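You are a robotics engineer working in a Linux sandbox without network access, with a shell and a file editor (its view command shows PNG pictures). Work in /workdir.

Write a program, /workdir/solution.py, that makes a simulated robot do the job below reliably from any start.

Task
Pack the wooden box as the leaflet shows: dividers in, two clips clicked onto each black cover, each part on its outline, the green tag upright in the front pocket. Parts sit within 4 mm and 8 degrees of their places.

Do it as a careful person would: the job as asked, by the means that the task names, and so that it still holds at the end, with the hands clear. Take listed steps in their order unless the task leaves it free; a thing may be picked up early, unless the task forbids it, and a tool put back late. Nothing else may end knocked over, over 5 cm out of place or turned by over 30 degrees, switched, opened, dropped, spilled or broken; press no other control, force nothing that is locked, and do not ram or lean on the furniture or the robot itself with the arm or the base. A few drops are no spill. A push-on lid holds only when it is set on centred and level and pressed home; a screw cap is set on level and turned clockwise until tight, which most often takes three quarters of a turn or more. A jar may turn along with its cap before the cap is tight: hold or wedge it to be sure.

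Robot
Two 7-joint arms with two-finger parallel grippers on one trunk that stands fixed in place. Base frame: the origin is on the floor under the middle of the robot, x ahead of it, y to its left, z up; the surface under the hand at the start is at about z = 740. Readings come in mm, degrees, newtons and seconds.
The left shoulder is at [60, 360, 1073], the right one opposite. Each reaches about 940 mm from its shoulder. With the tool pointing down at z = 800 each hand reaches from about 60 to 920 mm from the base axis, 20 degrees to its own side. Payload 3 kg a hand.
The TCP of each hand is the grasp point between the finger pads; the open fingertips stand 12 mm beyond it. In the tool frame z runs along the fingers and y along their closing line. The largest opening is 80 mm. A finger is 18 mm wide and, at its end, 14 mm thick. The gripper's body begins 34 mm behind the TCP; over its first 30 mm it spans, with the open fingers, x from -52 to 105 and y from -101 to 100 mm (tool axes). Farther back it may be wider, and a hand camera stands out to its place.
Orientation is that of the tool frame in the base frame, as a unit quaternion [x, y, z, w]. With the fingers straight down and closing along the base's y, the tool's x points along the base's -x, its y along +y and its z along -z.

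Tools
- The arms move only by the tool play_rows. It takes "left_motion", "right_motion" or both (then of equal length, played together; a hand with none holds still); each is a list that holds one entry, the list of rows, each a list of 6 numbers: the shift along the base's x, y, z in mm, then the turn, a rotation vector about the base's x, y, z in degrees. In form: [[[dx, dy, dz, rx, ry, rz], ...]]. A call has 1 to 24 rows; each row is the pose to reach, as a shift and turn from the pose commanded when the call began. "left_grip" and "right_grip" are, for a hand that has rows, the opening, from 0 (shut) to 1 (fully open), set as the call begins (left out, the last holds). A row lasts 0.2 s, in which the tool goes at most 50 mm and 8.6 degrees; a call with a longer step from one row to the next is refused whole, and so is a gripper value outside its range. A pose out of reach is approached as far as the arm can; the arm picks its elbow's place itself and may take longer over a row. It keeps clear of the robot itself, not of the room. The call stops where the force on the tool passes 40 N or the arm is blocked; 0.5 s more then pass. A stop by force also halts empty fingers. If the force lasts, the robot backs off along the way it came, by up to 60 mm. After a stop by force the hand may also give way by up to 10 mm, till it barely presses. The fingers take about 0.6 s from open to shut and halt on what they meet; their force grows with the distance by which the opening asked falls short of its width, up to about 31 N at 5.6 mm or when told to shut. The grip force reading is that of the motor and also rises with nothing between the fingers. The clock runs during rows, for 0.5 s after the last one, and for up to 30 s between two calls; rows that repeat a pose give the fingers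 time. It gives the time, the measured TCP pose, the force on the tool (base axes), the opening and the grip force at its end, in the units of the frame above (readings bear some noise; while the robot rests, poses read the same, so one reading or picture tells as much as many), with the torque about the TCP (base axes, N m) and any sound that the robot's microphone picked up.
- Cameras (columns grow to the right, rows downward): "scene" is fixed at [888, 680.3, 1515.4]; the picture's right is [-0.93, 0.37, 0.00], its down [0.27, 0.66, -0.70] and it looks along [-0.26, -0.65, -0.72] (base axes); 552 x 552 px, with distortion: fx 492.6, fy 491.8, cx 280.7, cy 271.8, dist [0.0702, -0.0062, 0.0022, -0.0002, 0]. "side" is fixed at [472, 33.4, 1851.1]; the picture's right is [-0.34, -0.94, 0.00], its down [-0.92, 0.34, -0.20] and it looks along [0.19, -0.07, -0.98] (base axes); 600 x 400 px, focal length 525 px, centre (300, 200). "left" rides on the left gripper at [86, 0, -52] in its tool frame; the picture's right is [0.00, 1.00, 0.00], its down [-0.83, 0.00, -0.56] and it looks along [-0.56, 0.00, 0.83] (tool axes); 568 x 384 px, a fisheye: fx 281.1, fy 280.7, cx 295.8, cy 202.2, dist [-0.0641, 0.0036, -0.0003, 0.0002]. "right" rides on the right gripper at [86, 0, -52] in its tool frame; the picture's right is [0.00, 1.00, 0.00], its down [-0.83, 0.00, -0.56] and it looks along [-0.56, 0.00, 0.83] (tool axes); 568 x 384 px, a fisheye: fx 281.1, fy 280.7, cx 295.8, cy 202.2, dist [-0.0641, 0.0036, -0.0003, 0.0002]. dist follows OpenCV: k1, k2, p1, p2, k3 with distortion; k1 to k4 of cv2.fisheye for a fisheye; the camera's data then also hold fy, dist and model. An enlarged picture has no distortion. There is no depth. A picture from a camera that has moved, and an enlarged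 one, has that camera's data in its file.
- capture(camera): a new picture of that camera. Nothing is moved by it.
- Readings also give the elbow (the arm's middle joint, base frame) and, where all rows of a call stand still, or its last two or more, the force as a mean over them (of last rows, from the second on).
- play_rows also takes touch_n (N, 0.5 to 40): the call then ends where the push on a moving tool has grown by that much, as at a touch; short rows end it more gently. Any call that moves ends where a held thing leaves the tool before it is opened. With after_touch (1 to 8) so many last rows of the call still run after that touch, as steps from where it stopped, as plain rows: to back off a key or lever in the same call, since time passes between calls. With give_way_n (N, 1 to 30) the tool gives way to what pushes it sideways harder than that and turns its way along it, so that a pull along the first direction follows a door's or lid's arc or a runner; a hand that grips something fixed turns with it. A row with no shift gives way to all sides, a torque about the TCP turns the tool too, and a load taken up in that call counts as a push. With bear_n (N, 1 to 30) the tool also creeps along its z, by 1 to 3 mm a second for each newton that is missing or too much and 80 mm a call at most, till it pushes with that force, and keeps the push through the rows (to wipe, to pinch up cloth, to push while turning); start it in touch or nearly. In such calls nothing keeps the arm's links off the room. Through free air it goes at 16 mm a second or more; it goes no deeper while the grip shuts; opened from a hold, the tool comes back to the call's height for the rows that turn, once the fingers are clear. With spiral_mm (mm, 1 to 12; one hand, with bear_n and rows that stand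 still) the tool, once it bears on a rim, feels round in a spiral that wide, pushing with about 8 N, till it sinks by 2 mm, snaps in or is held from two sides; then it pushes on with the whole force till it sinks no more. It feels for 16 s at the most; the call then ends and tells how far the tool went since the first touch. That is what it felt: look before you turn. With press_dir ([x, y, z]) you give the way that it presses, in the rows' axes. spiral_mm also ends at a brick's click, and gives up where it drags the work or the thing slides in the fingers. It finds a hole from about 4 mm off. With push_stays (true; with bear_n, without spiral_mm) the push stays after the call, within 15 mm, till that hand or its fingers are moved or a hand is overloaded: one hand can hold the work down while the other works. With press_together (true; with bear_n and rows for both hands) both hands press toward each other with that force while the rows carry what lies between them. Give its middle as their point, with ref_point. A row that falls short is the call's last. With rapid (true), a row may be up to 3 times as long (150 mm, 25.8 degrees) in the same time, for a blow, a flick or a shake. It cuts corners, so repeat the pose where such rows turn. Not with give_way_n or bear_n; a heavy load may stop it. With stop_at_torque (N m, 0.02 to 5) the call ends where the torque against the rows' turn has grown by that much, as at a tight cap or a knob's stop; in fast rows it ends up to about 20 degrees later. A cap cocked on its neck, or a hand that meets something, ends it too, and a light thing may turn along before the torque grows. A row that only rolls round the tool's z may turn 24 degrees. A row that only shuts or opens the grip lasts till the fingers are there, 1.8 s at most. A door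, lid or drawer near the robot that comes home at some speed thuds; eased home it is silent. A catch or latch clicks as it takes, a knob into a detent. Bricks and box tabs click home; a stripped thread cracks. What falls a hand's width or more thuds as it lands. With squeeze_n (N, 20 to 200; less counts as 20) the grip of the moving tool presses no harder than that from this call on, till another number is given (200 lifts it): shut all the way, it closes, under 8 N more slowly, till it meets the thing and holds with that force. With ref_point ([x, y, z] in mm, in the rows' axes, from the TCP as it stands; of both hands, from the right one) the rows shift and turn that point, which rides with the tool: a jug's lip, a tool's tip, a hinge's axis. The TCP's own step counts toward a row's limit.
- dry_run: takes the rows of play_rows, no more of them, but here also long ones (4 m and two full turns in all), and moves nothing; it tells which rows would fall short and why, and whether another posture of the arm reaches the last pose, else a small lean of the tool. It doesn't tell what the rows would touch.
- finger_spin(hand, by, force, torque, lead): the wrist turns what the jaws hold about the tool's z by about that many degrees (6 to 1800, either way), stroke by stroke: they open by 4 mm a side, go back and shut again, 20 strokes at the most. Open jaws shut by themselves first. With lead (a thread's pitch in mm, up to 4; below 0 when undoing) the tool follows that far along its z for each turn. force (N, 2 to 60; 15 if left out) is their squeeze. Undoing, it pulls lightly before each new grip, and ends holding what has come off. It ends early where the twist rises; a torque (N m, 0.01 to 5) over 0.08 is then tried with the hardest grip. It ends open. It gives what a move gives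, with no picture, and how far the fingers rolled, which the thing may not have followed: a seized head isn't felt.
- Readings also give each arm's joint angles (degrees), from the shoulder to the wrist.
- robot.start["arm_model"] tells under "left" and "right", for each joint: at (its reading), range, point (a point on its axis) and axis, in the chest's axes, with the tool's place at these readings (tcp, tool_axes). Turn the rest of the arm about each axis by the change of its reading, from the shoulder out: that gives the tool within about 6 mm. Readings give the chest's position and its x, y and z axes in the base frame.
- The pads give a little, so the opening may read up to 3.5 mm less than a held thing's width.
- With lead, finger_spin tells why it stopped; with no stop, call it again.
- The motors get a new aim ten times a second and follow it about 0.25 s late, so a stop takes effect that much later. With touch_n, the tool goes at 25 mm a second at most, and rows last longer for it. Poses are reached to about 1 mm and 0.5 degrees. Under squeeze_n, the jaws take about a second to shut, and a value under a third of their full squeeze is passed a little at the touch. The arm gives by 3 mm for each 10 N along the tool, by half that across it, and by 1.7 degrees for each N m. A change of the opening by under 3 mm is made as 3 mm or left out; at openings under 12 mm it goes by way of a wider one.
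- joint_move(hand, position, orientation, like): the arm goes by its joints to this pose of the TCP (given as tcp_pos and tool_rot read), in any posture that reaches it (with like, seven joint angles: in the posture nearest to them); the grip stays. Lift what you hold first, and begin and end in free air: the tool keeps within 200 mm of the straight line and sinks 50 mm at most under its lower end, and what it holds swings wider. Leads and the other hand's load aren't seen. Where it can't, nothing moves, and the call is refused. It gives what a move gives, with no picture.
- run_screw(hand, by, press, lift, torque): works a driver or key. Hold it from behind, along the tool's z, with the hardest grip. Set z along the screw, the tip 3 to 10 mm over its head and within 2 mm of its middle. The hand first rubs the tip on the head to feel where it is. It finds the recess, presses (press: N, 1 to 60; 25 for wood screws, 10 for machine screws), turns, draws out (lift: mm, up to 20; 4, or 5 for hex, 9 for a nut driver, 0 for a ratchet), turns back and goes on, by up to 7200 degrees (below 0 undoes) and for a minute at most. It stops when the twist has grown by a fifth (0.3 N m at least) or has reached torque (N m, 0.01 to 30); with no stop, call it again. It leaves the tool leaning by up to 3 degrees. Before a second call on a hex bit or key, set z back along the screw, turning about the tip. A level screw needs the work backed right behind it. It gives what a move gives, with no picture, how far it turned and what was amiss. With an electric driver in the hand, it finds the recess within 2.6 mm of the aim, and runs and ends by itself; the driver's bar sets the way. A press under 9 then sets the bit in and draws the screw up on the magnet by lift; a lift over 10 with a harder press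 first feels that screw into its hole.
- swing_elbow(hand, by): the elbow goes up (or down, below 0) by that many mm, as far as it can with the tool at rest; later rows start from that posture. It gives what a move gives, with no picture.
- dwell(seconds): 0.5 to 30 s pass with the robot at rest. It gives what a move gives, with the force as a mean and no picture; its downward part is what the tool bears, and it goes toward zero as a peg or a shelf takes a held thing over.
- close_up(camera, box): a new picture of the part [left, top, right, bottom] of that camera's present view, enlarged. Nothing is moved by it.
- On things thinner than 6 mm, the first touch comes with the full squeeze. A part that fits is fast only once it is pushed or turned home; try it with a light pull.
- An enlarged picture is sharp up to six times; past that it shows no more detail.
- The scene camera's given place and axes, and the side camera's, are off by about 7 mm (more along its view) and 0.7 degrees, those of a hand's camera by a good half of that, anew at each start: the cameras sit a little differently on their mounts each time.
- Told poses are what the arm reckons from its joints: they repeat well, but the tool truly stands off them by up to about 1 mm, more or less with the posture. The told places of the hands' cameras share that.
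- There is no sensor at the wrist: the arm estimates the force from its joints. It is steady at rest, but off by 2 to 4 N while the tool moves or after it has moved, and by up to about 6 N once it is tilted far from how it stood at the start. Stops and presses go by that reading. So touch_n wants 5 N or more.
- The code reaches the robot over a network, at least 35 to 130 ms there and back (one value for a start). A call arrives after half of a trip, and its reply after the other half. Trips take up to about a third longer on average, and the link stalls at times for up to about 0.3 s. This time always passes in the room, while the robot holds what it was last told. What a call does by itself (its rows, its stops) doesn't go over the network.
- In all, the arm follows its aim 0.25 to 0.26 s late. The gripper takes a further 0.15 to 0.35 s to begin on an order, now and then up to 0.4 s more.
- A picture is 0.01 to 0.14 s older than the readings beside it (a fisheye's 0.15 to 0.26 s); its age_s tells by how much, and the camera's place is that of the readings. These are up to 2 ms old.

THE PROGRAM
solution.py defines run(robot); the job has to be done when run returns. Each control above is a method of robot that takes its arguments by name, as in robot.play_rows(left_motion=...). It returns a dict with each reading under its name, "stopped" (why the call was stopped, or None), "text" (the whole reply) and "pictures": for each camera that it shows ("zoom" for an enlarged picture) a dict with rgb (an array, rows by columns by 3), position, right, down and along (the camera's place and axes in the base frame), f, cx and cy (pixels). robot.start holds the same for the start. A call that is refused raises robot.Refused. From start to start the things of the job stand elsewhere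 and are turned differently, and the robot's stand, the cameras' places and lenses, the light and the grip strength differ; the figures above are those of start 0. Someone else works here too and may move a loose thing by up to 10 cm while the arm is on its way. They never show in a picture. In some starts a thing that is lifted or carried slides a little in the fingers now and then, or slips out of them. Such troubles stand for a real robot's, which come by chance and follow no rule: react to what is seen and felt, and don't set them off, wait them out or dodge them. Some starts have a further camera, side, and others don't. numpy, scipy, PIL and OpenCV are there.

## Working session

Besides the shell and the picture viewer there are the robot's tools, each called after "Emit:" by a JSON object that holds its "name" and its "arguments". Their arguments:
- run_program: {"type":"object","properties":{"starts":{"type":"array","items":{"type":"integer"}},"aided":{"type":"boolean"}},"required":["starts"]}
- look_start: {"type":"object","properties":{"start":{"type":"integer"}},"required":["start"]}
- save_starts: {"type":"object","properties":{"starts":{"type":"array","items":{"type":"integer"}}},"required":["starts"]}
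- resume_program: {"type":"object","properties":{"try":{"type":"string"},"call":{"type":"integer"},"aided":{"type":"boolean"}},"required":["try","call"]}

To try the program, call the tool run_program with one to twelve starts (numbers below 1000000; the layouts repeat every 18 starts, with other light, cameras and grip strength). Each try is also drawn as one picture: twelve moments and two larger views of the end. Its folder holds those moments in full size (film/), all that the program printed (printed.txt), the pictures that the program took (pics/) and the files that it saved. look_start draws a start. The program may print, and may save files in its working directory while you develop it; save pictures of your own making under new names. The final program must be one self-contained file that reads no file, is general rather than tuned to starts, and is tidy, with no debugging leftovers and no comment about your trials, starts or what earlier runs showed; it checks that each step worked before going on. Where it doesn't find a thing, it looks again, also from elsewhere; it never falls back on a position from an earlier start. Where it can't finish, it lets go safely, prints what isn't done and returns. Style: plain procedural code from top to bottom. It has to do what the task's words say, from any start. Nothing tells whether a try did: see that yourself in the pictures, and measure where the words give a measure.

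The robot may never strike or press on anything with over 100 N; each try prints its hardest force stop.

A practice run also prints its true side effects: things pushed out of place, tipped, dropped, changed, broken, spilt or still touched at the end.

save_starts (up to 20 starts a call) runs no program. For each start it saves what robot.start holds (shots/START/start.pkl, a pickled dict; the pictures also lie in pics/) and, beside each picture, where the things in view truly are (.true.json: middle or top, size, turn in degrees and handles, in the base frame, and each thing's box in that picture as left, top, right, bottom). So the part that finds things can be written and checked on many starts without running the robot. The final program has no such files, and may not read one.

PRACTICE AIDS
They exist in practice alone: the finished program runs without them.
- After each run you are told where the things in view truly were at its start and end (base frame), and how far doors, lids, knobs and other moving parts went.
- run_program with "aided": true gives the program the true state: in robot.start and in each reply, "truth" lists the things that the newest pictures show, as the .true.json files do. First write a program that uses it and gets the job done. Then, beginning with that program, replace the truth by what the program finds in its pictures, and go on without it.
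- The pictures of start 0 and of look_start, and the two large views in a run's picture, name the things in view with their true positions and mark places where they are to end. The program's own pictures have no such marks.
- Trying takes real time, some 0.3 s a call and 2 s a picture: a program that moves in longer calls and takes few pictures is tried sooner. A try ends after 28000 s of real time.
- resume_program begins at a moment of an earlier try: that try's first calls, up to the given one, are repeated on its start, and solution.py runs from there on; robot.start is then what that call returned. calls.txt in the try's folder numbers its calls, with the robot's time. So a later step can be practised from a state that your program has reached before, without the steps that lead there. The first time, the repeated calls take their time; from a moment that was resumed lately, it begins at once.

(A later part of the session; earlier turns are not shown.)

```bash
cd /workdir && cat src/40_find.py src/45_fallen.py
```

```text
# ------------------------------------------------------------------ finding things

def tints(view, colour):
    """Brightness, warmth (red over blue) and greenness of colours, as logarithms against the table."""
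    c = np.log(colour + 6) - S["grey"][view["hand"]]
    return c.mean(-1), c[..., 0] - c[..., 2], c[..., 1] - c[..., 0]


def table_grey(views):
    """The colour that one camera gives the bare table."""
    ground, colours = grid((300, -600), (880, 600), 10), []
    for view in views:
        colour, sharp = from_above(view, ground, TABLE)
        colours.append(np.log(colour[sharp > 0.05] + 6))
    colours = np.vstack(colours)
    return np.median(colours[np.abs(colours[:, 0] - colours[:, 2]) < 0.35], axis=0)


def voted(views, ground, z, test):
    """For each spot on the level z, the share of the views that show a colour which passes the test."""
    passed, total = 0, 1e-4
    for view in views:
        colour, sharp = from_above(view, ground, z)
        passed = passed + sharp * test(*tints(view, cv2.blur(colour, (2, 2))))
        total = total + sharp
    return passed / total


def edge_field(views, ground, z):
    """Edge directions on the level z as doubled angles, averaged over the views."""
    field, total = np.zeros(ground.shape, np.float32), 1e-4
    for view in views:
        colour, sharp = from_above(view, ground, z)
        colour = cv2.GaussianBlur(colour, (0, 0), 0.7)
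        gx, gy = cv2.Sobel(colour, -1, 1, 0) / 4, cv2.Sobel(colour, -1, 0, 1) / 4
        xx, yy, xy = (gx * gx).mean(2), (gy * gy).mean(2), (gx * gy).mean(2)
        weight = sharp ** 1.5 / (xx + yy + (0.07 * (cv2.blur(colour.mean(2), (5, 5)) + 15)) ** 2)
        field += np.dstack([xx - yy, 2 * xy]) * weight[..., None]
        total = total + sharp ** 1.5
    return field / np.atleast_3d(total)


def matches(maps, ground, points, weights, yaws, count, apart):
    """The best (score, x, y, yaw) for points with weights(yaw) laid on the maps."""
    pitch = ground[0, 1, 0] - ground[0, 0, 0]
    half = int(np.linalg.norm(points, axis=1).max() / pitch) + 2
    best, best_yaw = np.full(ground.shape[:2], -9.0, np.float32), np.zeros(ground.shape[:2])
    for yaw in yaws:
        cells = np.rint(points @ pose_at([0, 0, 0], yaw)[:2, :2].T / pitch).astype(int) + half
        kernel = np.zeros((2 * half + 1, 2 * half + 1, maps.shape[2]), np.float32)
        np.add.at(kernel, (cells[:, 1], cells[:, 0]), weights(yaw))
        score = sum(cv2.filter2D(maps[..., k], -1, kernel[..., k], borderType=cv2.BORDER_CONSTANT) for k in range(maps.shape[2]))
        best_yaw[score > best] = yaw
        best = np.maximum(best, score)
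    found = []
    for _ in range(count):
        k = np.unravel_index(np.argmax(best), best.shape)
        found.append((best[k], *ground[k], best_yaw[k]))
        best[np.linalg.norm(ground - ground[k], axis=2) < apart] = -9
    return found


def rough_box(views, low, high):
    """Where a wood-coloured rim of the box's size stands."""
    ground = grid(low, high, 4.0)
    wood = voted(views, ground, TABLE + FLOOR + RIM, lambda light, warm, green: (warm > 0.28) & (light > -1.1))
    bands = [ring(BOX_OUTER[0] + out, BOX_OUTER[1] + out, 0, 0, ANY)[:, :2] for out in (-12, -5, 5, 12)]
    weights = np.concatenate([np.full(len(band), sign / len(band)) for band, sign in zip(bands, (0.5, 0.5, -0.5, -0.5))])
    _, x, y, yaw = matches(np.atleast_3d(wood).astype(np.float32), ground, np.vstack(bands), lambda yaw: weights[:, None],
                           np.arange(0, 180, 2.0), 1, 1)[0]
    return pose_at([x, y, TABLE + FLOOR], yaw)


def calibrate(views):
    """Fit one hand camera's seat, and the box, to views of the empty box from different sides."""
    hand, start = views[0]["hand"], S["box"]
    seen = []
    for view in views:
        pose, _, _ = align("box", start, [view], [9, 9, 7, 0, 0, 2])
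        pose, quality, _ = align("box", pose, [view], [2, 2, 2, 0.5, 0.5, 0.5])
        if quality > 0.7:
            seen.append((view, np.linalg.inv(camera(view)) @ pose))
    if len(seen) < 3:
        return False
    told, corners = S["mount"][hand], [(x, y, 0) for x in (-100, 100) for y in (-80, 80)]

    def misfit(x):
        box = start @ pose_at([x[0], x[1], 0], x[2])
        misses = [placed(view["tool"] @ told @ nudge(x[3:]) @ pose, corners) - placed(box, corners) for view, pose in seen]
        return np.r_[np.ravel(misses), x[3:6] / 10, x[6:] / 0.7]

    x = least_squares(misfit, np.zeros(9)).x
    S["mount"][hand], S["box"] = told @ nudge(x[3:]), start @ pose_at([x[0], x[1], 0], x[2])
    S["box"], quality, _ = align("box", S["box"], [view for view, _ in seen], [2, 2, 0, 0, 0, 0.3],
                                 mount_spread=[2, 2, 2, 0.3, 0.3, 0.3], search=False)
    return quality > 0.7


def label_match(box, views):
    """How well the words on the box's floor read as they should with the box this way round."""
    total = 0.0
    for kind, x in COLUMN.items():
        word = cv2.putText(np.zeros((80, 300), np.uint8), kind.upper(), (5, 65), cv2.FONT_HERSHEY_SIMPLEX, 2, 255, 7)
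        left, top, wide, high = cv2.boundingRect(word)
        half = 6.5 if kind == "cup" else 4.2
        for y in ROWS:
            ground = grid((x - 19, y - half), (x + 19, y + half), 0.5)[::-1]
            points = placed(box, np.dstack([ground, np.zeros(ground.shape[:2])]))
            ink = cv2.resize(word[top:top + high, left:left + wide], ground.shape[1::-1], interpolation=cv2.INTER_AREA)
            for view in views:
                if sees(view, points).all():
                    total -= np.corrcoef(ink.ravel(), sample(view["colour"], project(view, points)).mean(2).ravel())[0, 1]
    return total


def colours_at(views, pose, spots):
    """Brightness, warmth and greenness of those spots of a thing that the views show."""
    points = placed(pose, spots)
    rows = [np.array(tints(view, sample(view["colour"], project(view, points)[None])[0]))[:, sees(view, points)] for view in views]
    return np.hstack(rows)


def coloured(kind, light, warm, green):
    """Whether a colour can belong to a thing of this kind."""
    if kind in PLATES:
        return (green > 0.2) & (warm > -0.4) if kind == "tag" else (warm > 0.2) & (green < -0.1)
    return (np.abs(warm + 0.02) < 0.17) & (np.abs(green) < 0.12)


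def right_colour(kind, pose, views):
    """Whether a thing at this pose has the colour of its kind and stands out as it should."""
    x, y, z = SIZE[kind] / [2, 2, 1]
    if kind == "clip":
        spots = ring(1.5, 1.5, 1.5, z, ANY, gap=1.5)
    elif kind in PLATES:
        spots = strokes([(2 - x, 0, z - 1), (x - 2, 0, z - 1)], ANY)
    else:
        spots = ring(x - (5 if kind == "cover" else 2.5), y - 4, 9, z, ANY)
    own = colours_at(views, pose, spots[:, :3])
    around = colours_at(views, pose, ring(x + 9, y + 9, 9, z / 2, ANY)[:, :3])
    if own.shape[1] == 0 or around.shape[1] == 0:
        return False
    on_table = dict(cover=(-9, -0.95), cup=(-0.6, 0.35), bezel=(-0.6, 9), clip=(0.1, 9))
    in_box = dict(cover=(-9, -0.2), cup=(-0.3, 9), bezel=(0, 9), clip=(0.1, 9))
    low, high = (on_table if pose[2, 3] < TABLE + 5 else in_box).get(kind, (-9, 9))
    return coloured(kind, *np.median(own, axis=1)) and low < np.median(own[0]) - np.percentile(around[0], 60) < high


def best_views(views, p, count):
    """The views that show the point p from nearest above."""
    near = [view for view in views if sees(view, np.array([p]))[0]]
    return sorted(near, key=lambda view: np.linalg.norm((eye(view) - p) * [1.5, 1.5, 1]))[:count]


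def whole_length(kind, pose, views):
    """Whether both ends of a long divider are there, which tells it from a short one."""
    x, z = SIZE[kind][0] / 2, SIZE[kind][2]
    for side in (-1, 1) if kind == "long" else ():
        spots = strokes([(side * (x - 28), 0, z - 2), (side * (x - 3), 0, z - 2)], ANY)[:, :3]
        near = best_views(views, placed(pose, spots[len(spots) // 2]), 2)
        if near and not coloured(kind, *np.median(colours_at(near, pose, spots), axis=1)):
            return False
    return True


def covers(pose, half, points):
    """Which ground points lie in the rectangle of half sizes `half` round a pose."""
    return (np.abs((points[..., :2] - pose[:2, 3]) @ pose_at([0, 0, 0], yaw_of(pose))[:2, :2]) < half[:2]).all(-1)


def find(kind, views, low, high, foot, others):
    """Upright things of a kind that stand at the height `foot` clear of `others`: poses, the best first."""
    edges = edges_of(kind, np.eye(4), [0, 0, 1e4])
    level = np.median(edges[:, 2])
    edges = edges[np.abs(edges[:, 2] - level) < 0.8]
    ground = grid(low, high, 1.5 if kind == "clip" else 2.0)
    taken = height_at(S["room"], ground) > 0
    for pose, half in others:
        taken |= covers(pose, half, ground)
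    colour = voted(views, ground, foot + level - (8 if kind in PLATES else 0), lambda *tint: coloured(kind, *tint))
    maps = np.dstack([edge_field(views, ground, foot + level), cv2.dilate(colour, np.ones((3, 3)))]).astype(np.float32) * ~taken[..., None]
    doubled = 2 * np.arctan2(edges[:, 4], edges[:, 3])
    beyond = np.array([(side * (SIZE[kind][0] / 2 + d), 0) for side in (-1, 1) for d in (10, 16, 22, 28) if kind in PLATES]).reshape(-1, 2)

    def weights(yaw):
        angles = doubled + np.radians(2 * yaw)
        return np.vstack([np.c_[-np.cos(angles), -np.sin(angles), np.ones(len(edges))] / len(edges), np.tile([0, 0, -0.05], (len(beyond), 1))])

    yaws = [0] if kind == "clip" else np.arange(0, 180, 1.5 if SIZE[kind][0] > 200 else 5.0)
    found = []
    for score, x, y, yaw in matches(maps, ground, np.vstack([edges[:, :2], beyond]), weights, yaws, 8, 18):
        near = best_views(views, [x, y, foot + level], 2)
        if score > 1.3 and near:
            spread = [8 if kind in PLATES else 2.5, 2.5, 0, 0, 0, 0 if kind == "clip" else 150 / SIZE[kind].max()]
            fits = [align(kind, pose_at([x, y, foot], yaw), [view], spread) for view in near]
            pose, quality, _ = max(fits, key=lambda fit: fit[1] * fit[2])
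            if score + quality > 2 and right_colour(kind, pose, near) and whole_length(kind, pose, views):
                found.append((2 * score + quality, pose))
    return [pose for _, pose in sorted(found, key=lambda candidate: -candidate[0])]


# ------------------------------------------------------------------ what stands in the way

def height_at(heights, points):
    cells = np.rint((points[..., :2] - MAP_LOW) / MAP_PITCH).astype(int)
    return heights[np.clip(cells[..., 1], 0, heights.shape[0] - 1), np.clip(cells[..., 0], 0, heights.shape[1] - 1)]


def map_room(views):
    """Heights over the table of the blue totes and of the leaflet, which leans away from the robot."""
    ground = grid(MAP_LOW, MAP_HIGH, MAP_PITCH)
    low, high = (ndimage.binary_opening(voted(views, ground, z, lambda light, warm, green: warm < -0.3) > 0.75, iterations=2)
                 for z in (TABLE, TABLE + TOTE))
    heights = TOTE * (ndimage.binary_dilation(low, iterations=5) & ndimage.binary_dilation(high))
    paper = voted(views, ground, TABLE, lambda light, warm, green: (green < -0.025) & (light > 0) & (warm < 0.22)) > 0.4
    labels, count = ndimage.label(ndimage.binary_opening(ndimage.binary_closing(paper, iterations=3), iterations=2))
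    if count:
        sheet = labels == 1 + np.argmax(np.bincount(labels.ravel())[1:])
        hull = cv2.fillConvexPoly(np.zeros(sheet.shape, np.uint8), cv2.convexHull(cv2.findNonZero(sheet.astype(np.uint8))), 1)
        depth = np.cumsum(np.maximum.accumulate(ndimage.binary_dilation(hull, iterations=2), axis=1), axis=1)
        heights = np.maximum(heights, depth * MAP_PITCH * LEAFLET_SLOPE)
    return heights


# ------------------------------------------------------------------ finding things that have fallen

def marked(kind, view):
    """A view with a fourth colour, which marks the material of this kind of thing. It is fitted by outlines."""
    light, warm, green = tints(view, cv2.GaussianBlur(view["colour"], (0, 0), 0.8 if "model" in view else 1.6))
    mark = MARK
    for value, (low, high), soft in zip((light, warm, -green - warm / 3), MATERIAL[kind], (0.3, 0.05, 0.02)):
        mark = mark * np.clip(0.5 + np.minimum(value - low, high - value) / soft, 0, 1)
    return dict(view, marked=view, colour=np.dstack([view["colour"], mark]).astype(np.float32))


def beside_outline(kind, pose, seen_from, gap):
    """Points `gap` mm inside and outside a thing's outline as seen from a place."""
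    edges = outline_edges(kind, within(pose, seen_from))
    points = placed(pose, edges[:, :3])
    out = np.cross(edges[:, 3:6] @ pose[:3, :3].T, seen_from - points)
    out *= gap / (np.linalg.norm(out, axis=1)[:, None] + 1e-9)
    return points - out, points + out


def agreement(kind, pose, views):
    """How well the outline of a thing at this pose parts its material from the rest, up to 1."""
    steps, total = [], 0
    for view in views:
        inner, outer = beside_outline(kind, pose, eye(view), 1.5)
        marks = sample(view["colour"], project(view, np.array([inner, outer])))[..., 3] / MARK
        steps += list((marks[0] - marks[1] / 2)[sees(view, outer)])
        total += len(outer)
    return sum(steps) / max(len(steps), 0.6 * total)


def rough_poses(kind, rest, views, ground, taken):
    """Scores and poses, at any height, for a thing that rests in this way, the best first."""
    start = resting(kind, rest)
    inner, outer = (beside_outline(kind, start, np.array([0, 0, 1e4]), gap)[side] for side, gap in enumerate((2, 4)))
    weights = np.r_[np.ones(len(inner)), -np.ones(len(outer)) / 2][:, None] / len(inner)
    step = 180 if kind == "clip" and rest != CLIP_SIDE else 500 / SIZE[kind].max()
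    yaws, found = np.arange(0, 180 if rest in (UPRIGHT, UPTURNED) else 360, step), []
    for foot in TABLE + np.arange(0, 70, 8):
        laid = [from_above(view, ground, foot + np.median(inner[:, 2])) for view in views]
        marks = sum(colour[..., 3] * sharp for colour, sharp in laid) / (sum(sharp for _, sharp in laid) + 1e-4) / MARK * ~taken
        for some in np.array_split(yaws, min(len(yaws), 6)):
            for score, x, y, yaw in matches(marks[..., None], ground, np.vstack([inner, outer])[:, :2], lambda yaw: weights, some, 3, 15):
                found.append((score, pose_at([x, y, foot], yaw) @ start))
    return sorted(found, key=lambda option: -option[0])


def fit_outline(kind, pose, views, spreads):
    """Fit a thing to marked views in stages, by its inner edges too if they show: how well it fits, up to 1, and its pose."""
    plain = [view["marked"] for view in views if kind not in PLATES and tilt_of(pose) < 45]
    for spread in spreads:
        pose, quality, shown = align(kind, pose, views + plain, spread, level_frame(kind, pose))
    unusual = tilt_of(pose) > (45 if kind in ("cover", "bezel") else 140)
    return (quality * min(1, shown / 0.6) + agreement(kind, pose, views)) / 2 - 0.1 * unusual, pose


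def fit_fallen(kind, rough, views, blocks):
    """Fit a thing as leaning in any way or, if that is nearly as good, as resting squarely on what is under it."""
    lean = min(14, 1600 / SIZE[kind].max())
    spread = np.array([4, 4, 6, *((14, lean) if kind in PLATES else (lean, 14)), lean / 2])
    score, free = fit_outline(kind, rough, views, np.outer([1, 0.6, 0.25], spread))
    fits = [(score, raised(free, np.clip(-depth_in(kind, free, []), 0, 3)))]
    turned = pose_at([0, 0, 0], wrap(yaw_of(level_frame(kind, free)) - yaw_of(level_frame(kind, rough)), 180)) @ rough
    for level in (rough, shifted(turned, middle_of(kind, free) - middle_of(kind, turned))):
        points = placed(level, np.vstack(pieces_of(kind)))
        fall = height_over(points, [block for block in blocks if block[2] < points[:, 2].min() + 10], -2)
        if abs(fall) < 10:
            perched = points[:, 2].min() - fall > TABLE + FLOOR + 2
            score, pose = fit_outline(kind, raised(level, -fall), views, np.outer([0.8, 0.25], spread * [1, 1, perched, 0, 0, 1]))
            apart = cdist(placed(pose, corners_of(kind)), placed(free, corners_of(kind))).min(1).max()
            fits.append((max(score + 0.06, fits[0][0] + 0.01 if apart < 5 and score > fits[0][0] - 0.2 else 0), pose))
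    return max(fits, key=lambda fit: fit[0])


def alike(kind, other):
    return MATERIAL[kind] == MATERIAL[other] or {kind, other} == {"cup", "bezel"}


def is_another(thing, pose):
    """Whether a fit at this pose has settled on another thing that is known."""
    points = placed(pose, np.vstack(pieces_of(thing["kind"])))
    for other in S["things"]:
        if other is not thing and alike(thing["kind"], other["kind"]):
            corners, local = corners_of(other["kind"]), within(other["pose"], points)
            if ((local > corners[0] - 5) & (local < corners[-1] + 5)).all(1).mean() > 0.6:
                return True
    return False


def find_anyhow(thing, views, low, high):
    """Where the views show a thing between two corners, however it lies: scores and poses, the best first."""
    kind, blocks = thing["kind"], obstacles(but=thing)
    views = [marked(kind, view) for view in views]
    ground = grid(low - SIZE[kind].max() / 2, high + SIZE[kind].max() / 2, 1.5 if kind == "clip" else 2.0)
    taken = height_at(S["room"], ground) > 0
    for other in S["things"]:
        if other is not thing and (alike(kind, other["kind"]) or (other["step"] is None and other["kind"] not in PLATES)):
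            frame, half, _ = block_of(other["kind"], other["pose"])
            taken |= covers(frame, half + 2, ground)
    found = []
    for rest in [UPRIGHT] + RESTS[kind]:
        tried = []
        for score, pose in rough_poses(kind, rest, views, ground, taken):
            corners = placed(pose, corners_of(kind))
            if len(tried) == 10 or score < 0.2:
                break
            middle = middle_of(kind, pose)
            near = max(best_views(views, middle, 3), best_views(views, np.maximum(middle, [-np.inf, -np.inf, TABLE + FLOOR + RIM]), 3), key=len)
            if near and -14 < depth_in(kind, pose, blocks) < 14 and all(np.abs(corners - other).max() > 10 for other in tried):
                tried.append(corners)
                found.append(right_way_up(kind, *fit_fallen(kind, pose, near, blocks), [view["marked"] for view in near]))
                note("anyhow", rest, score, middle_of(kind, pose), found[-1][0], middle_of(kind, found[-1][1]), tilt_of(found[-1][1]), depth_in(kind, found[-1][1], blocks))
    sunk = 14 if kind == "clip" else 7
    found = [option for option in found if -sunk < depth_in(kind, option[1], blocks) < 8 and not is_another(thing, option[1])]
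    return sorted(found, key=lambda option: -option[0])


def patterned(kind, pose, views):
    """How much the colour changes from spot to spot where a plate has its print or its notches."""
    areas = [PRINT] if kind == "tag" else [((x - 5, 0, low), (x + 5, 0, high)) for x, low, high in NOTCHES[kind]]
    spots, steps = np.vstack([lattice(*area, 1.5) for area in areas]), [0.0]
    for view in views:
        points = np.array([placed(pose, spots + [aside, 0, 0]) for aside in (-1.5, 1.5)])
        colours = np.log(sample(view["colour"], project(view, points)) + 6)
        steps += list(np.abs(colours[0] - colours[1]).sum(1)[sees(view, points[0])])
    return np.mean(steps)


def right_way_up(kind, score, pose, views):
    """A plate's pose, turned over if its print or notches show at the other edge, and its score with the print counted in."""
    if kind not in PLATES or (kind in DIVIDERS and tilt_of(pose) < 45):
        return score, pose
    ways = [(patterned(kind, turned, views), turned) for turned in (pose, pose @ nudge([0, 0, SIZE[kind][2], 0, 180, 0]))]
    pattern, pose = max(ways, key=lambda way: way[0])
    note("way up", kind, score, tilt_of(pose), *[way[0] for way in ways])
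    return score + 0.2 * (min(pattern, 1.2) - 1) * (kind == "tag"), pose
```

```bash
cd /workdir && cat src/20_see.py src/30_fit.py; sed -n 322,338p src/60_do.py
```

```text
# ------------------------------------------------------------------ pictures

def told_camera(picture):
    u, _, v = np.linalg.svd(np.array([picture["right"], picture["down"], picture["along"]]).T)
    return framed(picture["position"], u @ v)


def view_of(hand, picture):
    """A picture with the pose of the tool that took it and the blocks (fingers, body) in its way."""
    axes = told_camera(picture)[:3, :3] @ S["told mount"][hand][:3, :3].T
    half = width(hand) / 2
    blocks = [((-28, -105, -80), (28, 105, -33))]
    for side in (-1, 1):
        for depth, near, far, low, high in ((10, 0, 16, -8, 13), (11, 3, 28, -24, -6), (13, 9, 45, -36, -18)):
            ys = sorted([side * (half + near), side * (half + far)])
            blocks.append(((-depth, ys[0], low), (depth, ys[1], high)))
    return dict(picture, hand=hand, tool=framed(tool_pose(hand)[:3, 3], axes), blocks=blocks, colour=picture["rgb"].astype(np.float32))


def look(hand, at=None, span=None):
    """Take a picture; with `at` and `span`, enlarged to that many mm round that point."""
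    if at is None:
        return view_of(hand, S["robot"].capture(camera=hand)["pictures"][hand])
    whole = view_of(hand, S["lens"][hand])
    whole["tool"] = tool_pose(hand)
    rows, columns = whole["rgb"].shape[:2]
    half = np.clip(whole["f"] * span / 2 / np.linalg.norm(eye(whole) - at), 40, rows / 2 - 2)
    middle = np.clip(project(whole, at), half + 1, np.array([columns, rows]) - half - 1)
    box = [int(v) for v in (*(middle - half), *(middle + half))]
    return view_of(hand, S["robot"].close_up(camera=hand, box=box)["pictures"]["zoom"])


def camera(view):
    return view["tool"] @ S["mount"][view["hand"]]


def eye(view):
    return camera(view)[:3, 3]


def project(view, points):
    q = within(camera(view), points)
    if view.get("model") == "fisheye":
        radius = np.hypot(q[..., 0], q[..., 1]) + 1e-9
        angle = np.arctan2(radius, q[..., 2])
        scale = angle * np.polyval([*view["dist"][::-1], 1], angle ** 2) / radius
    else:
        scale = 1 / np.maximum(q[..., 2], 1e-3)
    return q[..., :2] * scale[..., None] * [view["f"], view.get("fy", view["f"])] + [view["cx"], view["cy"]]


def blocked(start, points, low, high):
    """Whether the sight lines from `start` to the points pass through the block low..high."""
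    along = points - start
    along = np.where(np.abs(along) < 1e-9, 1e-9, along)
    a, b = (np.asarray(low) - start) / along, (np.asarray(high) - start) / along
    enter, leave = np.minimum(a, b).max(-1), np.maximum(a, b).min(-1)
    return (enter < leave) & (enter < 1) & (leave > 0)


def cell_of(points):
    """A number for the compartment, wall or outside that points of the box's frame lie over."""
    x, y = points[..., 0], points[..., 1]
    inner = (np.abs(x) < BOX_INNER[0] - 1) & (np.abs(y) < BOX_INNER[1] - 1)
    outer = (np.abs(x) < BOX_OUTER[0] + 1) & (np.abs(y) < BOX_OUTER[1] + 1)
    cell = 0
    for divider in packed(*DIVIDERS):
        cell = 3 * cell + np.digitize(within(seat_of(divider["step"]), points)[..., 1], [-3, 3])
    return np.where(inner, cell, np.where(outer, -1, -2))


def sees(view, points):
    """Which points are in the picture and not behind the hand or the walls of the box."""
    rows, columns = view["rgb"].shape[:2]
    u = project(view, points)
    seen = (u > 4).all(-1) & (u < [columns - 5, rows - 5]).all(-1)
    q = within(camera(view), points)
    seen &= q[..., 2] > 0.5 * np.linalg.norm(q, axis=-1)
    start, ends = within(view["tool"], eye(view)), within(view["tool"], points[seen])
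    clear = ~np.any([blocked(start, ends, low, high) for low, high in view["blocks"]], axis=0)
    if S["box"] is not None:
        start, ends = within(S["box"], eye(view)), within(S["box"], points[seen])
        share = np.clip((RIM - 3 - ends[:, 2]) / (start[2] - ends[:, 2]), 0, 1)
        clear &= cell_of(ends) == cell_of(ends + (start - ends) * share[:, None])
    seen[seen] = clear
    return seen


def sample(image, pixels):
    flat = pixels.reshape(len(pixels), -1, 2).astype(np.float32)
    values = cv2.remap(image, flat, None, cv2.INTER_LINEAR, borderMode=cv2.BORDER_REPLICATE)
    return values.reshape(pixels.shape[:-1] + image.shape[2:])


def grid(low, high, pitch):
    """Ground points from low to high; rows run along y and columns along x."""
    return np.stack(np.meshgrid(np.arange(low[0], high[0], pitch), np.arange(low[1], high[1], pitch)), -1)


def from_above(view, ground, z):
    """The picture laid on the level z, and how sharp it is there (0 where it shows nothing)."""
    points = np.dstack([ground, np.full(ground.shape[:2], z)])
    rays = eye(view) - points
    sharp = rays[..., 2] / np.linalg.norm(rays, axis=-1) ** 2 * 250
    coarse = sees(view, points[::3, ::3]).astype(np.uint8)
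    seen = cv2.erode(coarse, np.ones((3, 3))).repeat(3, 0).repeat(3, 1)[:len(points), :points.shape[1]]
    return sample(view["colour"], project(view, points)), (seen * sharp ** 2).astype(np.float32)


# ------------------------------------------------------------------ edge models of the things
# An edge sample is a row of: point, direction (outside on its right) and how it looks.

def strokes(corners, looks, gap=4.0):
    corners = np.asarray(corners, float)
    steps = np.diff(corners, axis=0)
    lengths = np.linalg.norm(steps, axis=1) + 1e-9
    marks = np.r_[0, np.cumsum(lengths)]
    count = max(1, round(marks[-1] / gap))
    at = (np.arange(count) + 0.5) * marks[-1] / count
    k = np.searchsorted(marks, at) - 1
    along = steps[k] / lengths[k, None]
    return np.c_[corners[k] + along * (at - marks[k])[:, None], along, np.full(count, looks)]


def ring(half_x, half_y, radius, z, looks, middle=(0, 0), gap=4.0):
    """Samples along a level rectangle with round corners."""
    corners = [(middle[0] + sx * (half_x - radius) + radius * np.cos(a),
                middle[1] + sy * (half_y - radius) + radius * np.sin(a), z)
               for k, (sx, sy) in enumerate(((1, 1), (-1, 1), (-1, -1), (1, -1)))
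               for a in np.linspace(k, k + 1, 10) * np.pi / 2]
    return strokes(corners + corners[:1], looks, gap)


def facing(edges, seen_from):
    """For each sample of a ring, the tangent of the angle by which its wall faces the eye."""
    to_eye = seen_from - edges[:, :3]
    return (to_eye[:, 0] * edges[:, 4] - to_eye[:, 1] * edges[:, 3]) / np.abs(to_eye[:, 2])


def plate_edges(kind, seen_from, carried):
    """Both edges of a standing plate's top and its outline; the lower part only while it is carried."""
    x, y, z = SIZE[kind] / [2, 2, 1]
    rows = [ring(x, y, 0, z, ANY, gap=x / 18)]
    for end in (-1, 1):
        for face in (-1, 1):
            if (seen_from[0] * end > x) != (seen_from[1] * face > y):
                rows.append(strokes([(end * x, face * y, 2 if carried else z - 30), (end * x, face * y, z - 2)], ANY, 1.2))
        rows.append(strokes([(end * x, -1.0, z), (end * x, 1.0, z)], ANY, 0.5))
    if carried:
        foot = ring(x, y, 0, 0, ANY, gap=x / 18)
        rows.append(foot[facing(foot, seen_from) > 0.1])
    return np.vstack(rows)


def clip_edges(seen_from):
    flange, foot = ring(9.8, 9.8, 9.8, 6.0, LIGHT, gap=1.6), ring(8, 8, 8, 0.4, ANY, gap=1.6)
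    flange[facing(flange, seen_from) > 0.7, 6] = ANY
    ray = seen_from - flange[:, :3]
    passing = [np.linalg.norm((flange[:, :3] + ray * ((z - 6) / ray[:, 2:]))[:, :2], axis=1) for z in (9, 13, 17, 21)]
    rows = [flange[np.min(passing, axis=0) > 7], foot[facing(foot, seen_from) > 0.75], ring(3, 3, 3, 24, LIGHT, gap=1.6)]
    if np.hypot(*seen_from[:2]) > 0.5 * seen_from[2]:
        across = np.array([-seen_from[1], seen_from[0], 0]) / np.hypot(*seen_from[:2]) * 5.9
        rows += [strokes([side * across + [0, 0, 14], side * across + [0, 0, 20]], ANY, 1.2) for side in (-1, 1)]
    return np.vstack(rows)


def socket_edges(y, gap):
    return np.vstack([ring(r, r, r, SOCKET_TOP, looks, (0, y), gap) for r, looks in ((9.4, DARK), (11.7, LIGHT))])


def cover_edges(seen_from, clips):
    top, foot = ring(21, 47.9, 8.1, 13.7, DARK, gap=2.5), ring(20.6, 47.3, 8.5, 1.8, DARK, gap=2.5)
    rows = [top[facing(top, seen_from) <= 0], foot[facing(foot, seen_from) > 0], ring(18.7, 45.6, 7, 14.2, DARK, gap=4)]
    for y in SOCKETS:
        socket = np.array([0, y, SOCKET_FLOOR])
        filled = any(np.linalg.norm(clip - socket) < 15 for clip in clips)
        rows.append(clip_edges(seen_from - socket) + [*socket, 0, 0, 0, 0] if filled else socket_edges(y, 2.5))
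    return np.vstack(rows)


@functools.cache
def pieces_of(kind):
    """Points on the skin of each convex piece of a thing."""
    if kind in PLATES:
        return [lattice(corners_of(kind)[0], corners_of(kind)[-1], 8)]
    return [np.vstack([ring(*level, ANY, gap=2)[:, :3] for level in piece]) for piece in PIECES[kind]]


def outline_edges(kind, seen_from):
    """The outline of a thing from any side, with the notches of a divider."""
    axes = Rotation.align_vectors([seen_from], [[0, 0, 1]])[0].as_matrix()

    def flat(points):
        rays = (points - seen_from) @ axes
        return (-np.linalg.norm(seen_from) * rays[:, :2] / rays[:, 2:]).astype(np.float32)

    hulls = [piece[cv2.convexHull(flat(piece), returnPoints=False)[:, 0]] for piece in pieces_of(kind)]
    rows = []
    for hull in hulls:
        edges = strokes(np.vstack([hull, hull[:1]]), ANY, SIZE[kind].max() ** 0.5 / 3.5)
        others = [flat(other) for other in hulls if other is not hull]
        rows.append(edges[[all(cv2.pointPolygonTest(other, spot, True) < -0.3 for other in others) for spot in flat(edges[:, :3]).tolist()]])
    if abs(seen_from[1]) > np.hypot(seen_from[0], seen_from[2]):
        for x, low, high in NOTCHES.get(kind, []):
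            side = 2.5 * np.sign(seen_from[1])
            rows += [strokes([(x + side, 0, low), (x + side, 0, high)], ANY, 2), strokes([(x - side, 0, high), (x - side, 0, low)], ANY, 2)]
    return np.vstack(rows)


def edges_of(kind, pose, seen_from):
    """The edges, in its own frame, that a thing at this pose shows to an eye at `seen_from`."""
    seen_from = within(pose, seen_from)
    if kind == "box":
        rows = [ring(*BOX_SEAM, 0, RIM, LINE, gap=8), ring(*BOX_INNER, 0, RIM, ANY, gap=12), ring(*BOX_OUTER, 0, RIM, ANY, gap=12)]
        for divider in packed(*DIVIDERS):
            x, y, z = SIZE[divider["kind"]] / [2, 2, 1] - [8, 0, 0]
            rows += [strokes(placed(seat_of(divider["step"]), [(-x, side, z), (x, side, z)]), ANY, 6) for side in (-y, y)]
        return np.vstack(rows + [ring(22.3, 47.3, 4, 0, LINE, STEPS[step][1], 6) for step in steps_left() if STEPS[step][0] in COLUMN])
    if kind == "cover":
        return cover_edges(seen_from, [within(pose, clip["pose"][:3, 3]) for clip in packed("clip")])
    if kind == "socket":
        return socket_edges(0, 1.2)
    if kind == "cup":
        return np.vstack([ring(22.1, 48, 13, 30, ANY, gap=3), ring(18.2, 44.1, 9.5, 30, DARK, gap=3)])
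    if kind == "bezel":
        return np.vstack([ring(21.6, 47.2, 0, 17, ANY, gap=3)] + [ring(14.3, 17.7, 0, 17, ANY, (0, y), 3) for y in (-21, 21)])
    return clip_edges(seen_from) if kind == "clip" else plate_edges(kind, seen_from, S["load"] is not None)


# ------------------------------------------------------------------ fitting the models to pictures

def edge_strengths(view, pixels, across, looks, unit, steps):
    """Edge strength at half units along the normal through each pixel, `steps` to either side."""
    along = across[:, ::-1] * [1, -1]
    offsets = np.arange(-steps - 8, steps + 9) / 2
    spots = (pixels[:, None, None] + unit[:, None, None, None] * (
        across[:, None, None] * offsets[:, None, None] + along[:, None, None] * np.arange(-2, 3)[:, None]))
    colour = sample(view["colour"], spots).mean(2)
    level = ndimage.uniform_filter1d(colour.mean(2), 33, axis=1, mode="wrap") + 15
    slope = ndimage.gaussian_filter1d(colour, 1.8, axis=1, order=1) * 4.5
    dip = ndimage.gaussian_filter1d(colour.mean(2), 2.4, axis=1, order=2) * 17
    looks = looks[:, None]
    strength = np.select([looks == ANY, looks == LINE], [np.sqrt((slope ** 2).mean(2)), dip], slope.mean(2) * looks)
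    return np.maximum(strength / level, 0)[:, 8:-8]


def align(kind, pose, views, spread, frame=None, mount_spread=np.zeros(6), search=True):
    """Move a pose by about `spread` (mm and degrees in `frame`) till the model lies on the pictures.

    With `mount_spread` the camera's seat on the hand is fitted too. Gives the pose, the share of the
    visible edges that were found and the share of the model that was visible."""
    frame = pose if frame is None else frame
    hand, spread = views[0]["hand"], np.r_[spread, mount_spread]
    mount, scales, back = S["mount"][hand], np.diag(spread)[spread > 0], np.linalg.inv(frame) @ pose

    def moved(x):
        S["mount"][hand] = mount @ nudge((x @ scales)[6:])
        return frame @ nudge((x @ scales)[:6]) @ back

    x, dice = np.zeros(len(scales)), np.random.default_rng(0).normal(size=(2000, len(scales)))
    for wide in (True, False, False, False)[0 if search else 1:]:
        slopes, strengths, total = [], [], 0
        for view in views:
            now = moved(x)
            edges = outline_edges(kind, within(now, eye(view))) if "marked" in view else edges_of(kind, now, eye(view))
            total += len(edges)
            edges = edges[sees(view, placed(now, edges[:, :3]))]
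            if len(edges) == 0:
                continue
            points = placed(now, edges[:, :3])
            pixels = project(view, points)
            along = project(view, placed(now, edges[:, :3] + 0.05 * edges[:, 3:6])) - pixels
            across = along[:, ::-1] * [-1, 1] / (np.linalg.norm(along, axis=1)[:, None] + 1e-9)
            unit = np.maximum(1, view["f"] / np.linalg.norm(points - eye(view), axis=1) / 2.5)
            steps = 90 if wide else 8
            strengths.append(edge_strengths(view, pixels, across, edges[:, 6], unit, steps))
            shifts = [project(view, placed(moved(x + 0.01 * e), edges[:, :3])) - pixels for e in np.eye(len(x))]
            slopes.append(np.einsum("kni,ni->nk", shifts, across) * 200 / unit[:, None])
        if sum(map(len, slopes)) < 8:
            return moved(0 * x), 0.0, 0.0
        slopes, strengths = np.vstack(slopes), np.vstack(strengths)
        scores, each = strengths / (strengths + 0.12), np.arange(len(slopes))
        if wide:
            typical, parents = np.median(np.linalg.norm(slopes, axis=1)), x[None]
            for share in (1, 0.3, 0.15, 0.07, 0.03):
                soft = ndimage.gaussian_filter1d(scores, max(0.5, share * typical / 10), axis=1)
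                trials = np.vstack([parents, parents[np.arange(len(dice)) % len(parents)] + share * dice])
                index = np.clip(np.rint(trials @ slopes.T).astype(int) + steps, 0, 2 * steps)
                ranks = np.argsort(0.002 * (trials ** 2).sum(1) - soft[each, index].mean(1))
                parents = trials[ranks[:int(2 + 60 * share)]]
            x = parents[0]
            continue
        middle = strengths[:, 1:-1]
        peaks = (middle >= strengths[:, :-2]) & (middle > strengths[:, 2:])
        k = np.argmax(peaks * scores[:, 1:-1] * np.exp(-(np.arange(1 - steps, steps) / 5) ** 2), axis=1) + 1
        a, b, c = strengths[each, k - 1], strengths[each, k], strengths[each, k + 1]
        found = peaks[each, k - 1] & (b > 0.03)
        offsets = k - steps + found * (a - c) / np.minimum(2 * (a - 2 * b + c), -1e-9)
        change = 0 * x
        for _ in range(6):
            miss = offsets - slopes @ change
            weights = found * scores[each, k] / (1 + (miss / 1.2) ** 2) * 0.3
            change = np.linalg.solve(slopes.T * weights @ slopes + np.eye(len(x)), slopes.T * weights @ offsets - x)
        x = x + change
    clear = np.clip((b - strengths.mean(1)) / 0.05, 0, 1) * (b > 0.7 * strengths.max(1))
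    return moved(x), np.mean(found * (np.abs(miss) < 2) * clear), len(slopes) / total

        moved, pose = np.linalg.norm((found - pose)[:3, 3]), found
        if moved < 2.5:
            break
    for slots in (S["rack"], S["stand"]) if kind in PLATES and not sure else ():
        slots[:] = [pose if np.linalg.norm((slot - pose)[:3, 3] * [1, 1, 10]) < 15 else slot for slot in slots]
    return pose


def take(job):
    """Look at the thing, grip it and lift it; False if it wasn't there or the grip failed."""
    hand, way, thing = job["hand"], job["way"], job["thing"]
    kind, on = thing["kind"], tool_on(way, job["pitch"], job["roll"])
    use(hand)
    set_grip(hand, 80)
    pose = locate(job, on)
    if pose is None:
        return False
```

```bash
cd /workdir && cat dev/nt.sh dev/nj.sh; ls runs/024_start1 | head -20; sh dev/nt.sh 024_start1 0 100 220 | grep -v anyhow | grep -v "way up" | head -70
```

```text
#!/bin/bash
# nt.sh run from to [width]
grep -v " press \|anyhow\|way up\|^#[0-9]* box \[\|measure.*True\| socket " /workdir/runs/$1/notes.txt | sed 's/stopped in row \([0-9]*\) ([a-z ]*): the force on the tool changed by as much.*tool got/touch r\1/; /straighten/!s/ \[[^][]*, [^][]*, [^][]*, [^][]*, [^][]*, [^][]*, [^][]*\]$//' | grep -v "touch r" | awk -F'[# ]' -v a=${2:-0} -v b=${3:-99999} '$2>=a && $2<=b' | cut -c1-${4:-140}
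#!/bin/bash
# only the recovery story of a run: nj.sh run from to
/workdir/dev/nt.sh $1 ${2:-0} ${3:-99999} ${4:-135} | grep -v "anyhow\|way up\|calibrated\| things \|FOUND\|straighten\|LOST" | awk '
/ put / {if ($5<2.8&&$5>-1.5&&$7==0) next}
/ take / {if ($5<2.5 && $6>1) next}
/ felt / {if ($3<1.5&&$3>-1.5&&NF==4) next}
/ pressed / {if ($0~/snap/) next}
/ in hand / {s=$0; gsub(/[][]/,"",s); split(s,a," "); if (a[5]^2+a[7]^2<6 && a[11]>0.35) next}
/ CHECK / {s=$0; gsub(/[][]/,"",s); split(s,a," "); if (a[4]^2+a[5]^2<6 && a[6]^2<4) next}
/ handover / {if ($9>2) next}
/ == job / {s=$0; gsub(/[][]/,"",s); split(s,a," "); printf "%s %s %s g%s p%s r%s (%d,%d)->(%d,%d) %s c%d\n",a[1],a[4],toupper(substr(a[5],1,1)),a[6],a[7],a[8],a[9],a[10],a[11],a[12],(a[13]=="True"?"box":a[14]=="True"?"over":"aside"),a[15]; next}
{print}'
calls.txt
film
film.png
fits.pkl
lens.pkl
log.pkl
notes.txt
o0049_measure.jpg
o0064_box.jpg
o0074_FOUND.jpg
o0095_box.jpg
o0105_FOUND.jpg
o0133_box.jpg
o0145_FOUND.jpg
o0171_swing.jpg
o0190_measure.jpg
o0198_box.jpg
o0216_measure.jpg
o0218_measure.jpg
o0234_box.jpg
#36 calibrated right [0.3 0.5 2.5 0.1 0.0 -0.3] [614.4 22.7 750.0] 151.70
#46 calibrated left [-1.7 -1.8 -2.5 0.0 -0.1 -0.3] [614.8 22.4 750.0] 151.85
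#46 things
#46 == job long left 0 0 0 [694.2 230.2] [614.8 22.4] True False 6.58
#54 take long left 0.20 3.10 0.40
#55 INJECT long 0 11
#56 LOST long [691.2 218.4 813.2]
#74 FOUND long 0.87 [697.5 242.5 761.5] 90.00
#74   truth True long [697.0 243.0 762.0] err [0.5 -0.5 -0.5] tilt 90 90.00 box [-31.1 233.3 11.5]
#74 == job long left 5 0 0 [699.4 219.6] [383.0 62.2] False False 167.94
#81 stop left stopped in row 4 (left hand): the force on the tool passed its limit at 48 N (the readings are from after the stop); the commanded pose is now the measured one [813.5 253.3 802.2] for [799.4 250.4 765.8]
#83 stop left stopped in row 3 (left hand): the force on the tool passed its limit at 49 N (the readings are from after the stop); the commanded pose is now the measured one [813.6 254.3 800.8] for [798.2 249.3 765.2]
#85 take long left 27.69 58.10 3.00
```

```bash
cd /workdir && cat dev/rec.py dev/x5.py dev/x4.py dev/top.py dev/build.py
```

```text
import pickle as _pickle
_CAP=1200
class Rec:
    """dev only: logs every call"""
    def __init__(s,robot):
        s._r=robot; s.start=robot.start; s.Refused=robot.Refused; s._f=open('log.pkl','wb'); s.n=0; s.truth=None
        s._put('start',{},robot.start)
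    def _put(s,name,kw,r):
        r=dict(r); r['pictures']={k:{**v,'rgb':cv2.imencode('.png',v['rgb'],[cv2.IMWRITE_PNG_COMPRESSION,1])[1]} for k,v in r.get('pictures',{}).items()}
        _pickle.dump((name,kw,r),s._f); s._f.flush()
    def __getattr__(s,name):
        def f(**kw):
            if s.n>=_CAP: raise RuntimeError('call cap')
            try: r=getattr(s._r,name)(**kw)
            except s.Refused as e:
                s._put(name,kw,{'refused':str(e)}); raise
            s.n+=1; s.truth=r.get('truth'); s._put(name,kw,r); return r
        return f

_travel=travel; _drop={}
_P=dict(long=1,short=1); _CAP=800
def travel(hand,pose):
    load=load_of(hand)
    if load and not load['thing'].get('tried') and not _RESUME:
        if 'rng' not in _drop: _drop['rng']=np.random.default_rng(int(S['box'][0,3]*1000)+5)
        rng=_drop['rng']; load['thing']['tried']=True
        if rng.random()<_P[load['thing']['kind']]:
            start=S['aim'][hand]; level=max(start[2,3],pose[2,3]); ends=[raised(e,level-e[2,3]) for e in(start,pose)]
            lift=clear_height(hand,between(hand,*ends,12)+ends); ends=[in_reach(hand,raised(e,lift)) for e in ends]
            rows=between(hand,start,ends[0],20)+between(hand,*ends,35); n=len(rows); rows+=[rows[-1]]*4
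            k=int(rng.integers(0,n))
            if k: play(hand,rows[:k])
            note('INJECT',load['thing']['kind'],k,n)
            play(hand,rows[k:k+4],**{hand+'_grip':max(0,load['way']['span']+(9 if load['way']['hold']==0 else -9))/80})
    return _travel(hand,pose)
_search=search
def search(thing,views,low,high):
    r=_search(thing,views,low,high); k=thing['kind']
    T=[t for t in S['robot'].truth or [] if k in t['name']]
    if T:
        p=middle_of(k,thing['pose']); t=min(T,key=lambda t:np.linalg.norm(p-t['centre']))
        note('  truth',r,k,np.array(t['centre']),'err',p-t['centre'],'tilt',t['tilt'],tilt_of(thing['pose']),'box',within(S['box'],p))
    return r
_run2=_run
def _run(robot):
    _drop.clear(); _run2(robot)
_pack2=pack
def pack(step):
    if step>2: raise RuntimeError('dividers done')
    return _pack2(step)

_work=work
def work():
    for t in S['things']:
        if t['step'] is None and t['kind']=='tag': look_again('right',t)
    _work()
_in_hand=in_hand
def in_hand(hand,roll):
    _in_hand(hand,roll); load=S['load']; k=load['thing']['kind']
    for t in S['robot'].truth or []:
        if k in t['name']:
            p=tool_pose(hand)@load['pose']; e=(middle_of(k,p)-t['centre'])
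            if np.linalg.norm(e)<20: note('  truth',k,e@tool_pose(hand)[:3,:3],'tilt',tilt_of(p),t['tilt'],wrap(yaw_of(p)-t['yaw'],180))
from h import *
import h
def state(run,n):
    S.clear(); S.update(pickle.load(open(f'/workdir/runs/{run}/state%04d.pkl'%n,'rb'))); S['room']=S['room'].astype(float); S.setdefault('tried',[])
def top(extra=(),lo=(300,-350),hi=(1000,550)):
    k=1.0; g=grid(lo,hi,1/k); im=np.full(g.shape[:2]+(3,),255,np.uint8); H=height_at(S['room'],g); im[H>0]=(200,200,255)
    def px(p): return np.rint((p[:,:2]-lo)*k).astype(np.int32)
    for pose,half,t in sorted(obstacles(),key=lambda b:b[2]):
        c=int(np.clip(240-(t-740)*3,0,255)); cv2.fillConvexPoly(im,px(placed(pose,[(a*half[0],b*half[1],0) for a,b in((-1,-1),(1,-1),(1,1),(-1,1))])),(c,c,c))
    for t in [t for t in S['things'] if t['step'] is None]+[dict(kind=a,pose=b) for a,b in extra]:
        cv2.polylines(im,[cv2.convexHull(px(placed(t['pose'],np.vstack(pieces_of(t['kind'])))))],True,(255,0,0) if 'step' in t else (0,160,0),1)
    return im[::-1].copy()
import glob,sys,re,ast
src=''.join(open(f).read() for f in sorted(glob.glob('/workdir/src/*.py')))
if len(sys.argv)>1 and sys.argv[1]=='final':
    tree=ast.parse(src); lines=src.split('\n'); drop=set()
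    for n in ast.walk(tree):
        if isinstance(n,ast.If) and not n.orelse and all(isinstance(b,ast.Expr) and isinstance(b.value,ast.Call) and getattr(b.value.func,'id','')=='note' for b in n.body): drop|=set(range(n.lineno-1,n.end_lineno))
        if isinstance(n,ast.Expr) and isinstance(n.value,ast.Call) and getattr(n.value.func,'id','')=='note': drop|=set(range(n.lineno-1,n.end_lineno))
    src='\n'.join(l for i,l in enumerate(lines) if i not in drop)
else:
    src+=open('/workdir/dev/rec.py').read()+open('/workdir/dev/devtail.py').read()
    if sys.argv[1:2]==['exp']: src+=open(sys.argv[2]).read(); del sys.argv[1:3]
    if len(sys.argv)>2:
        d='/workdir/runs/'+sys.argv[1]; src=src.replace('_RESUME=None','_RESUME=%r'%((d+'/state%04d.pkl'%int(sys.argv[2]),d+'/lens.pkl'),))
ast.parse(src); open('/workdir/solution.py','w').write(src); print(len(src.split('\n')),'lines')
```

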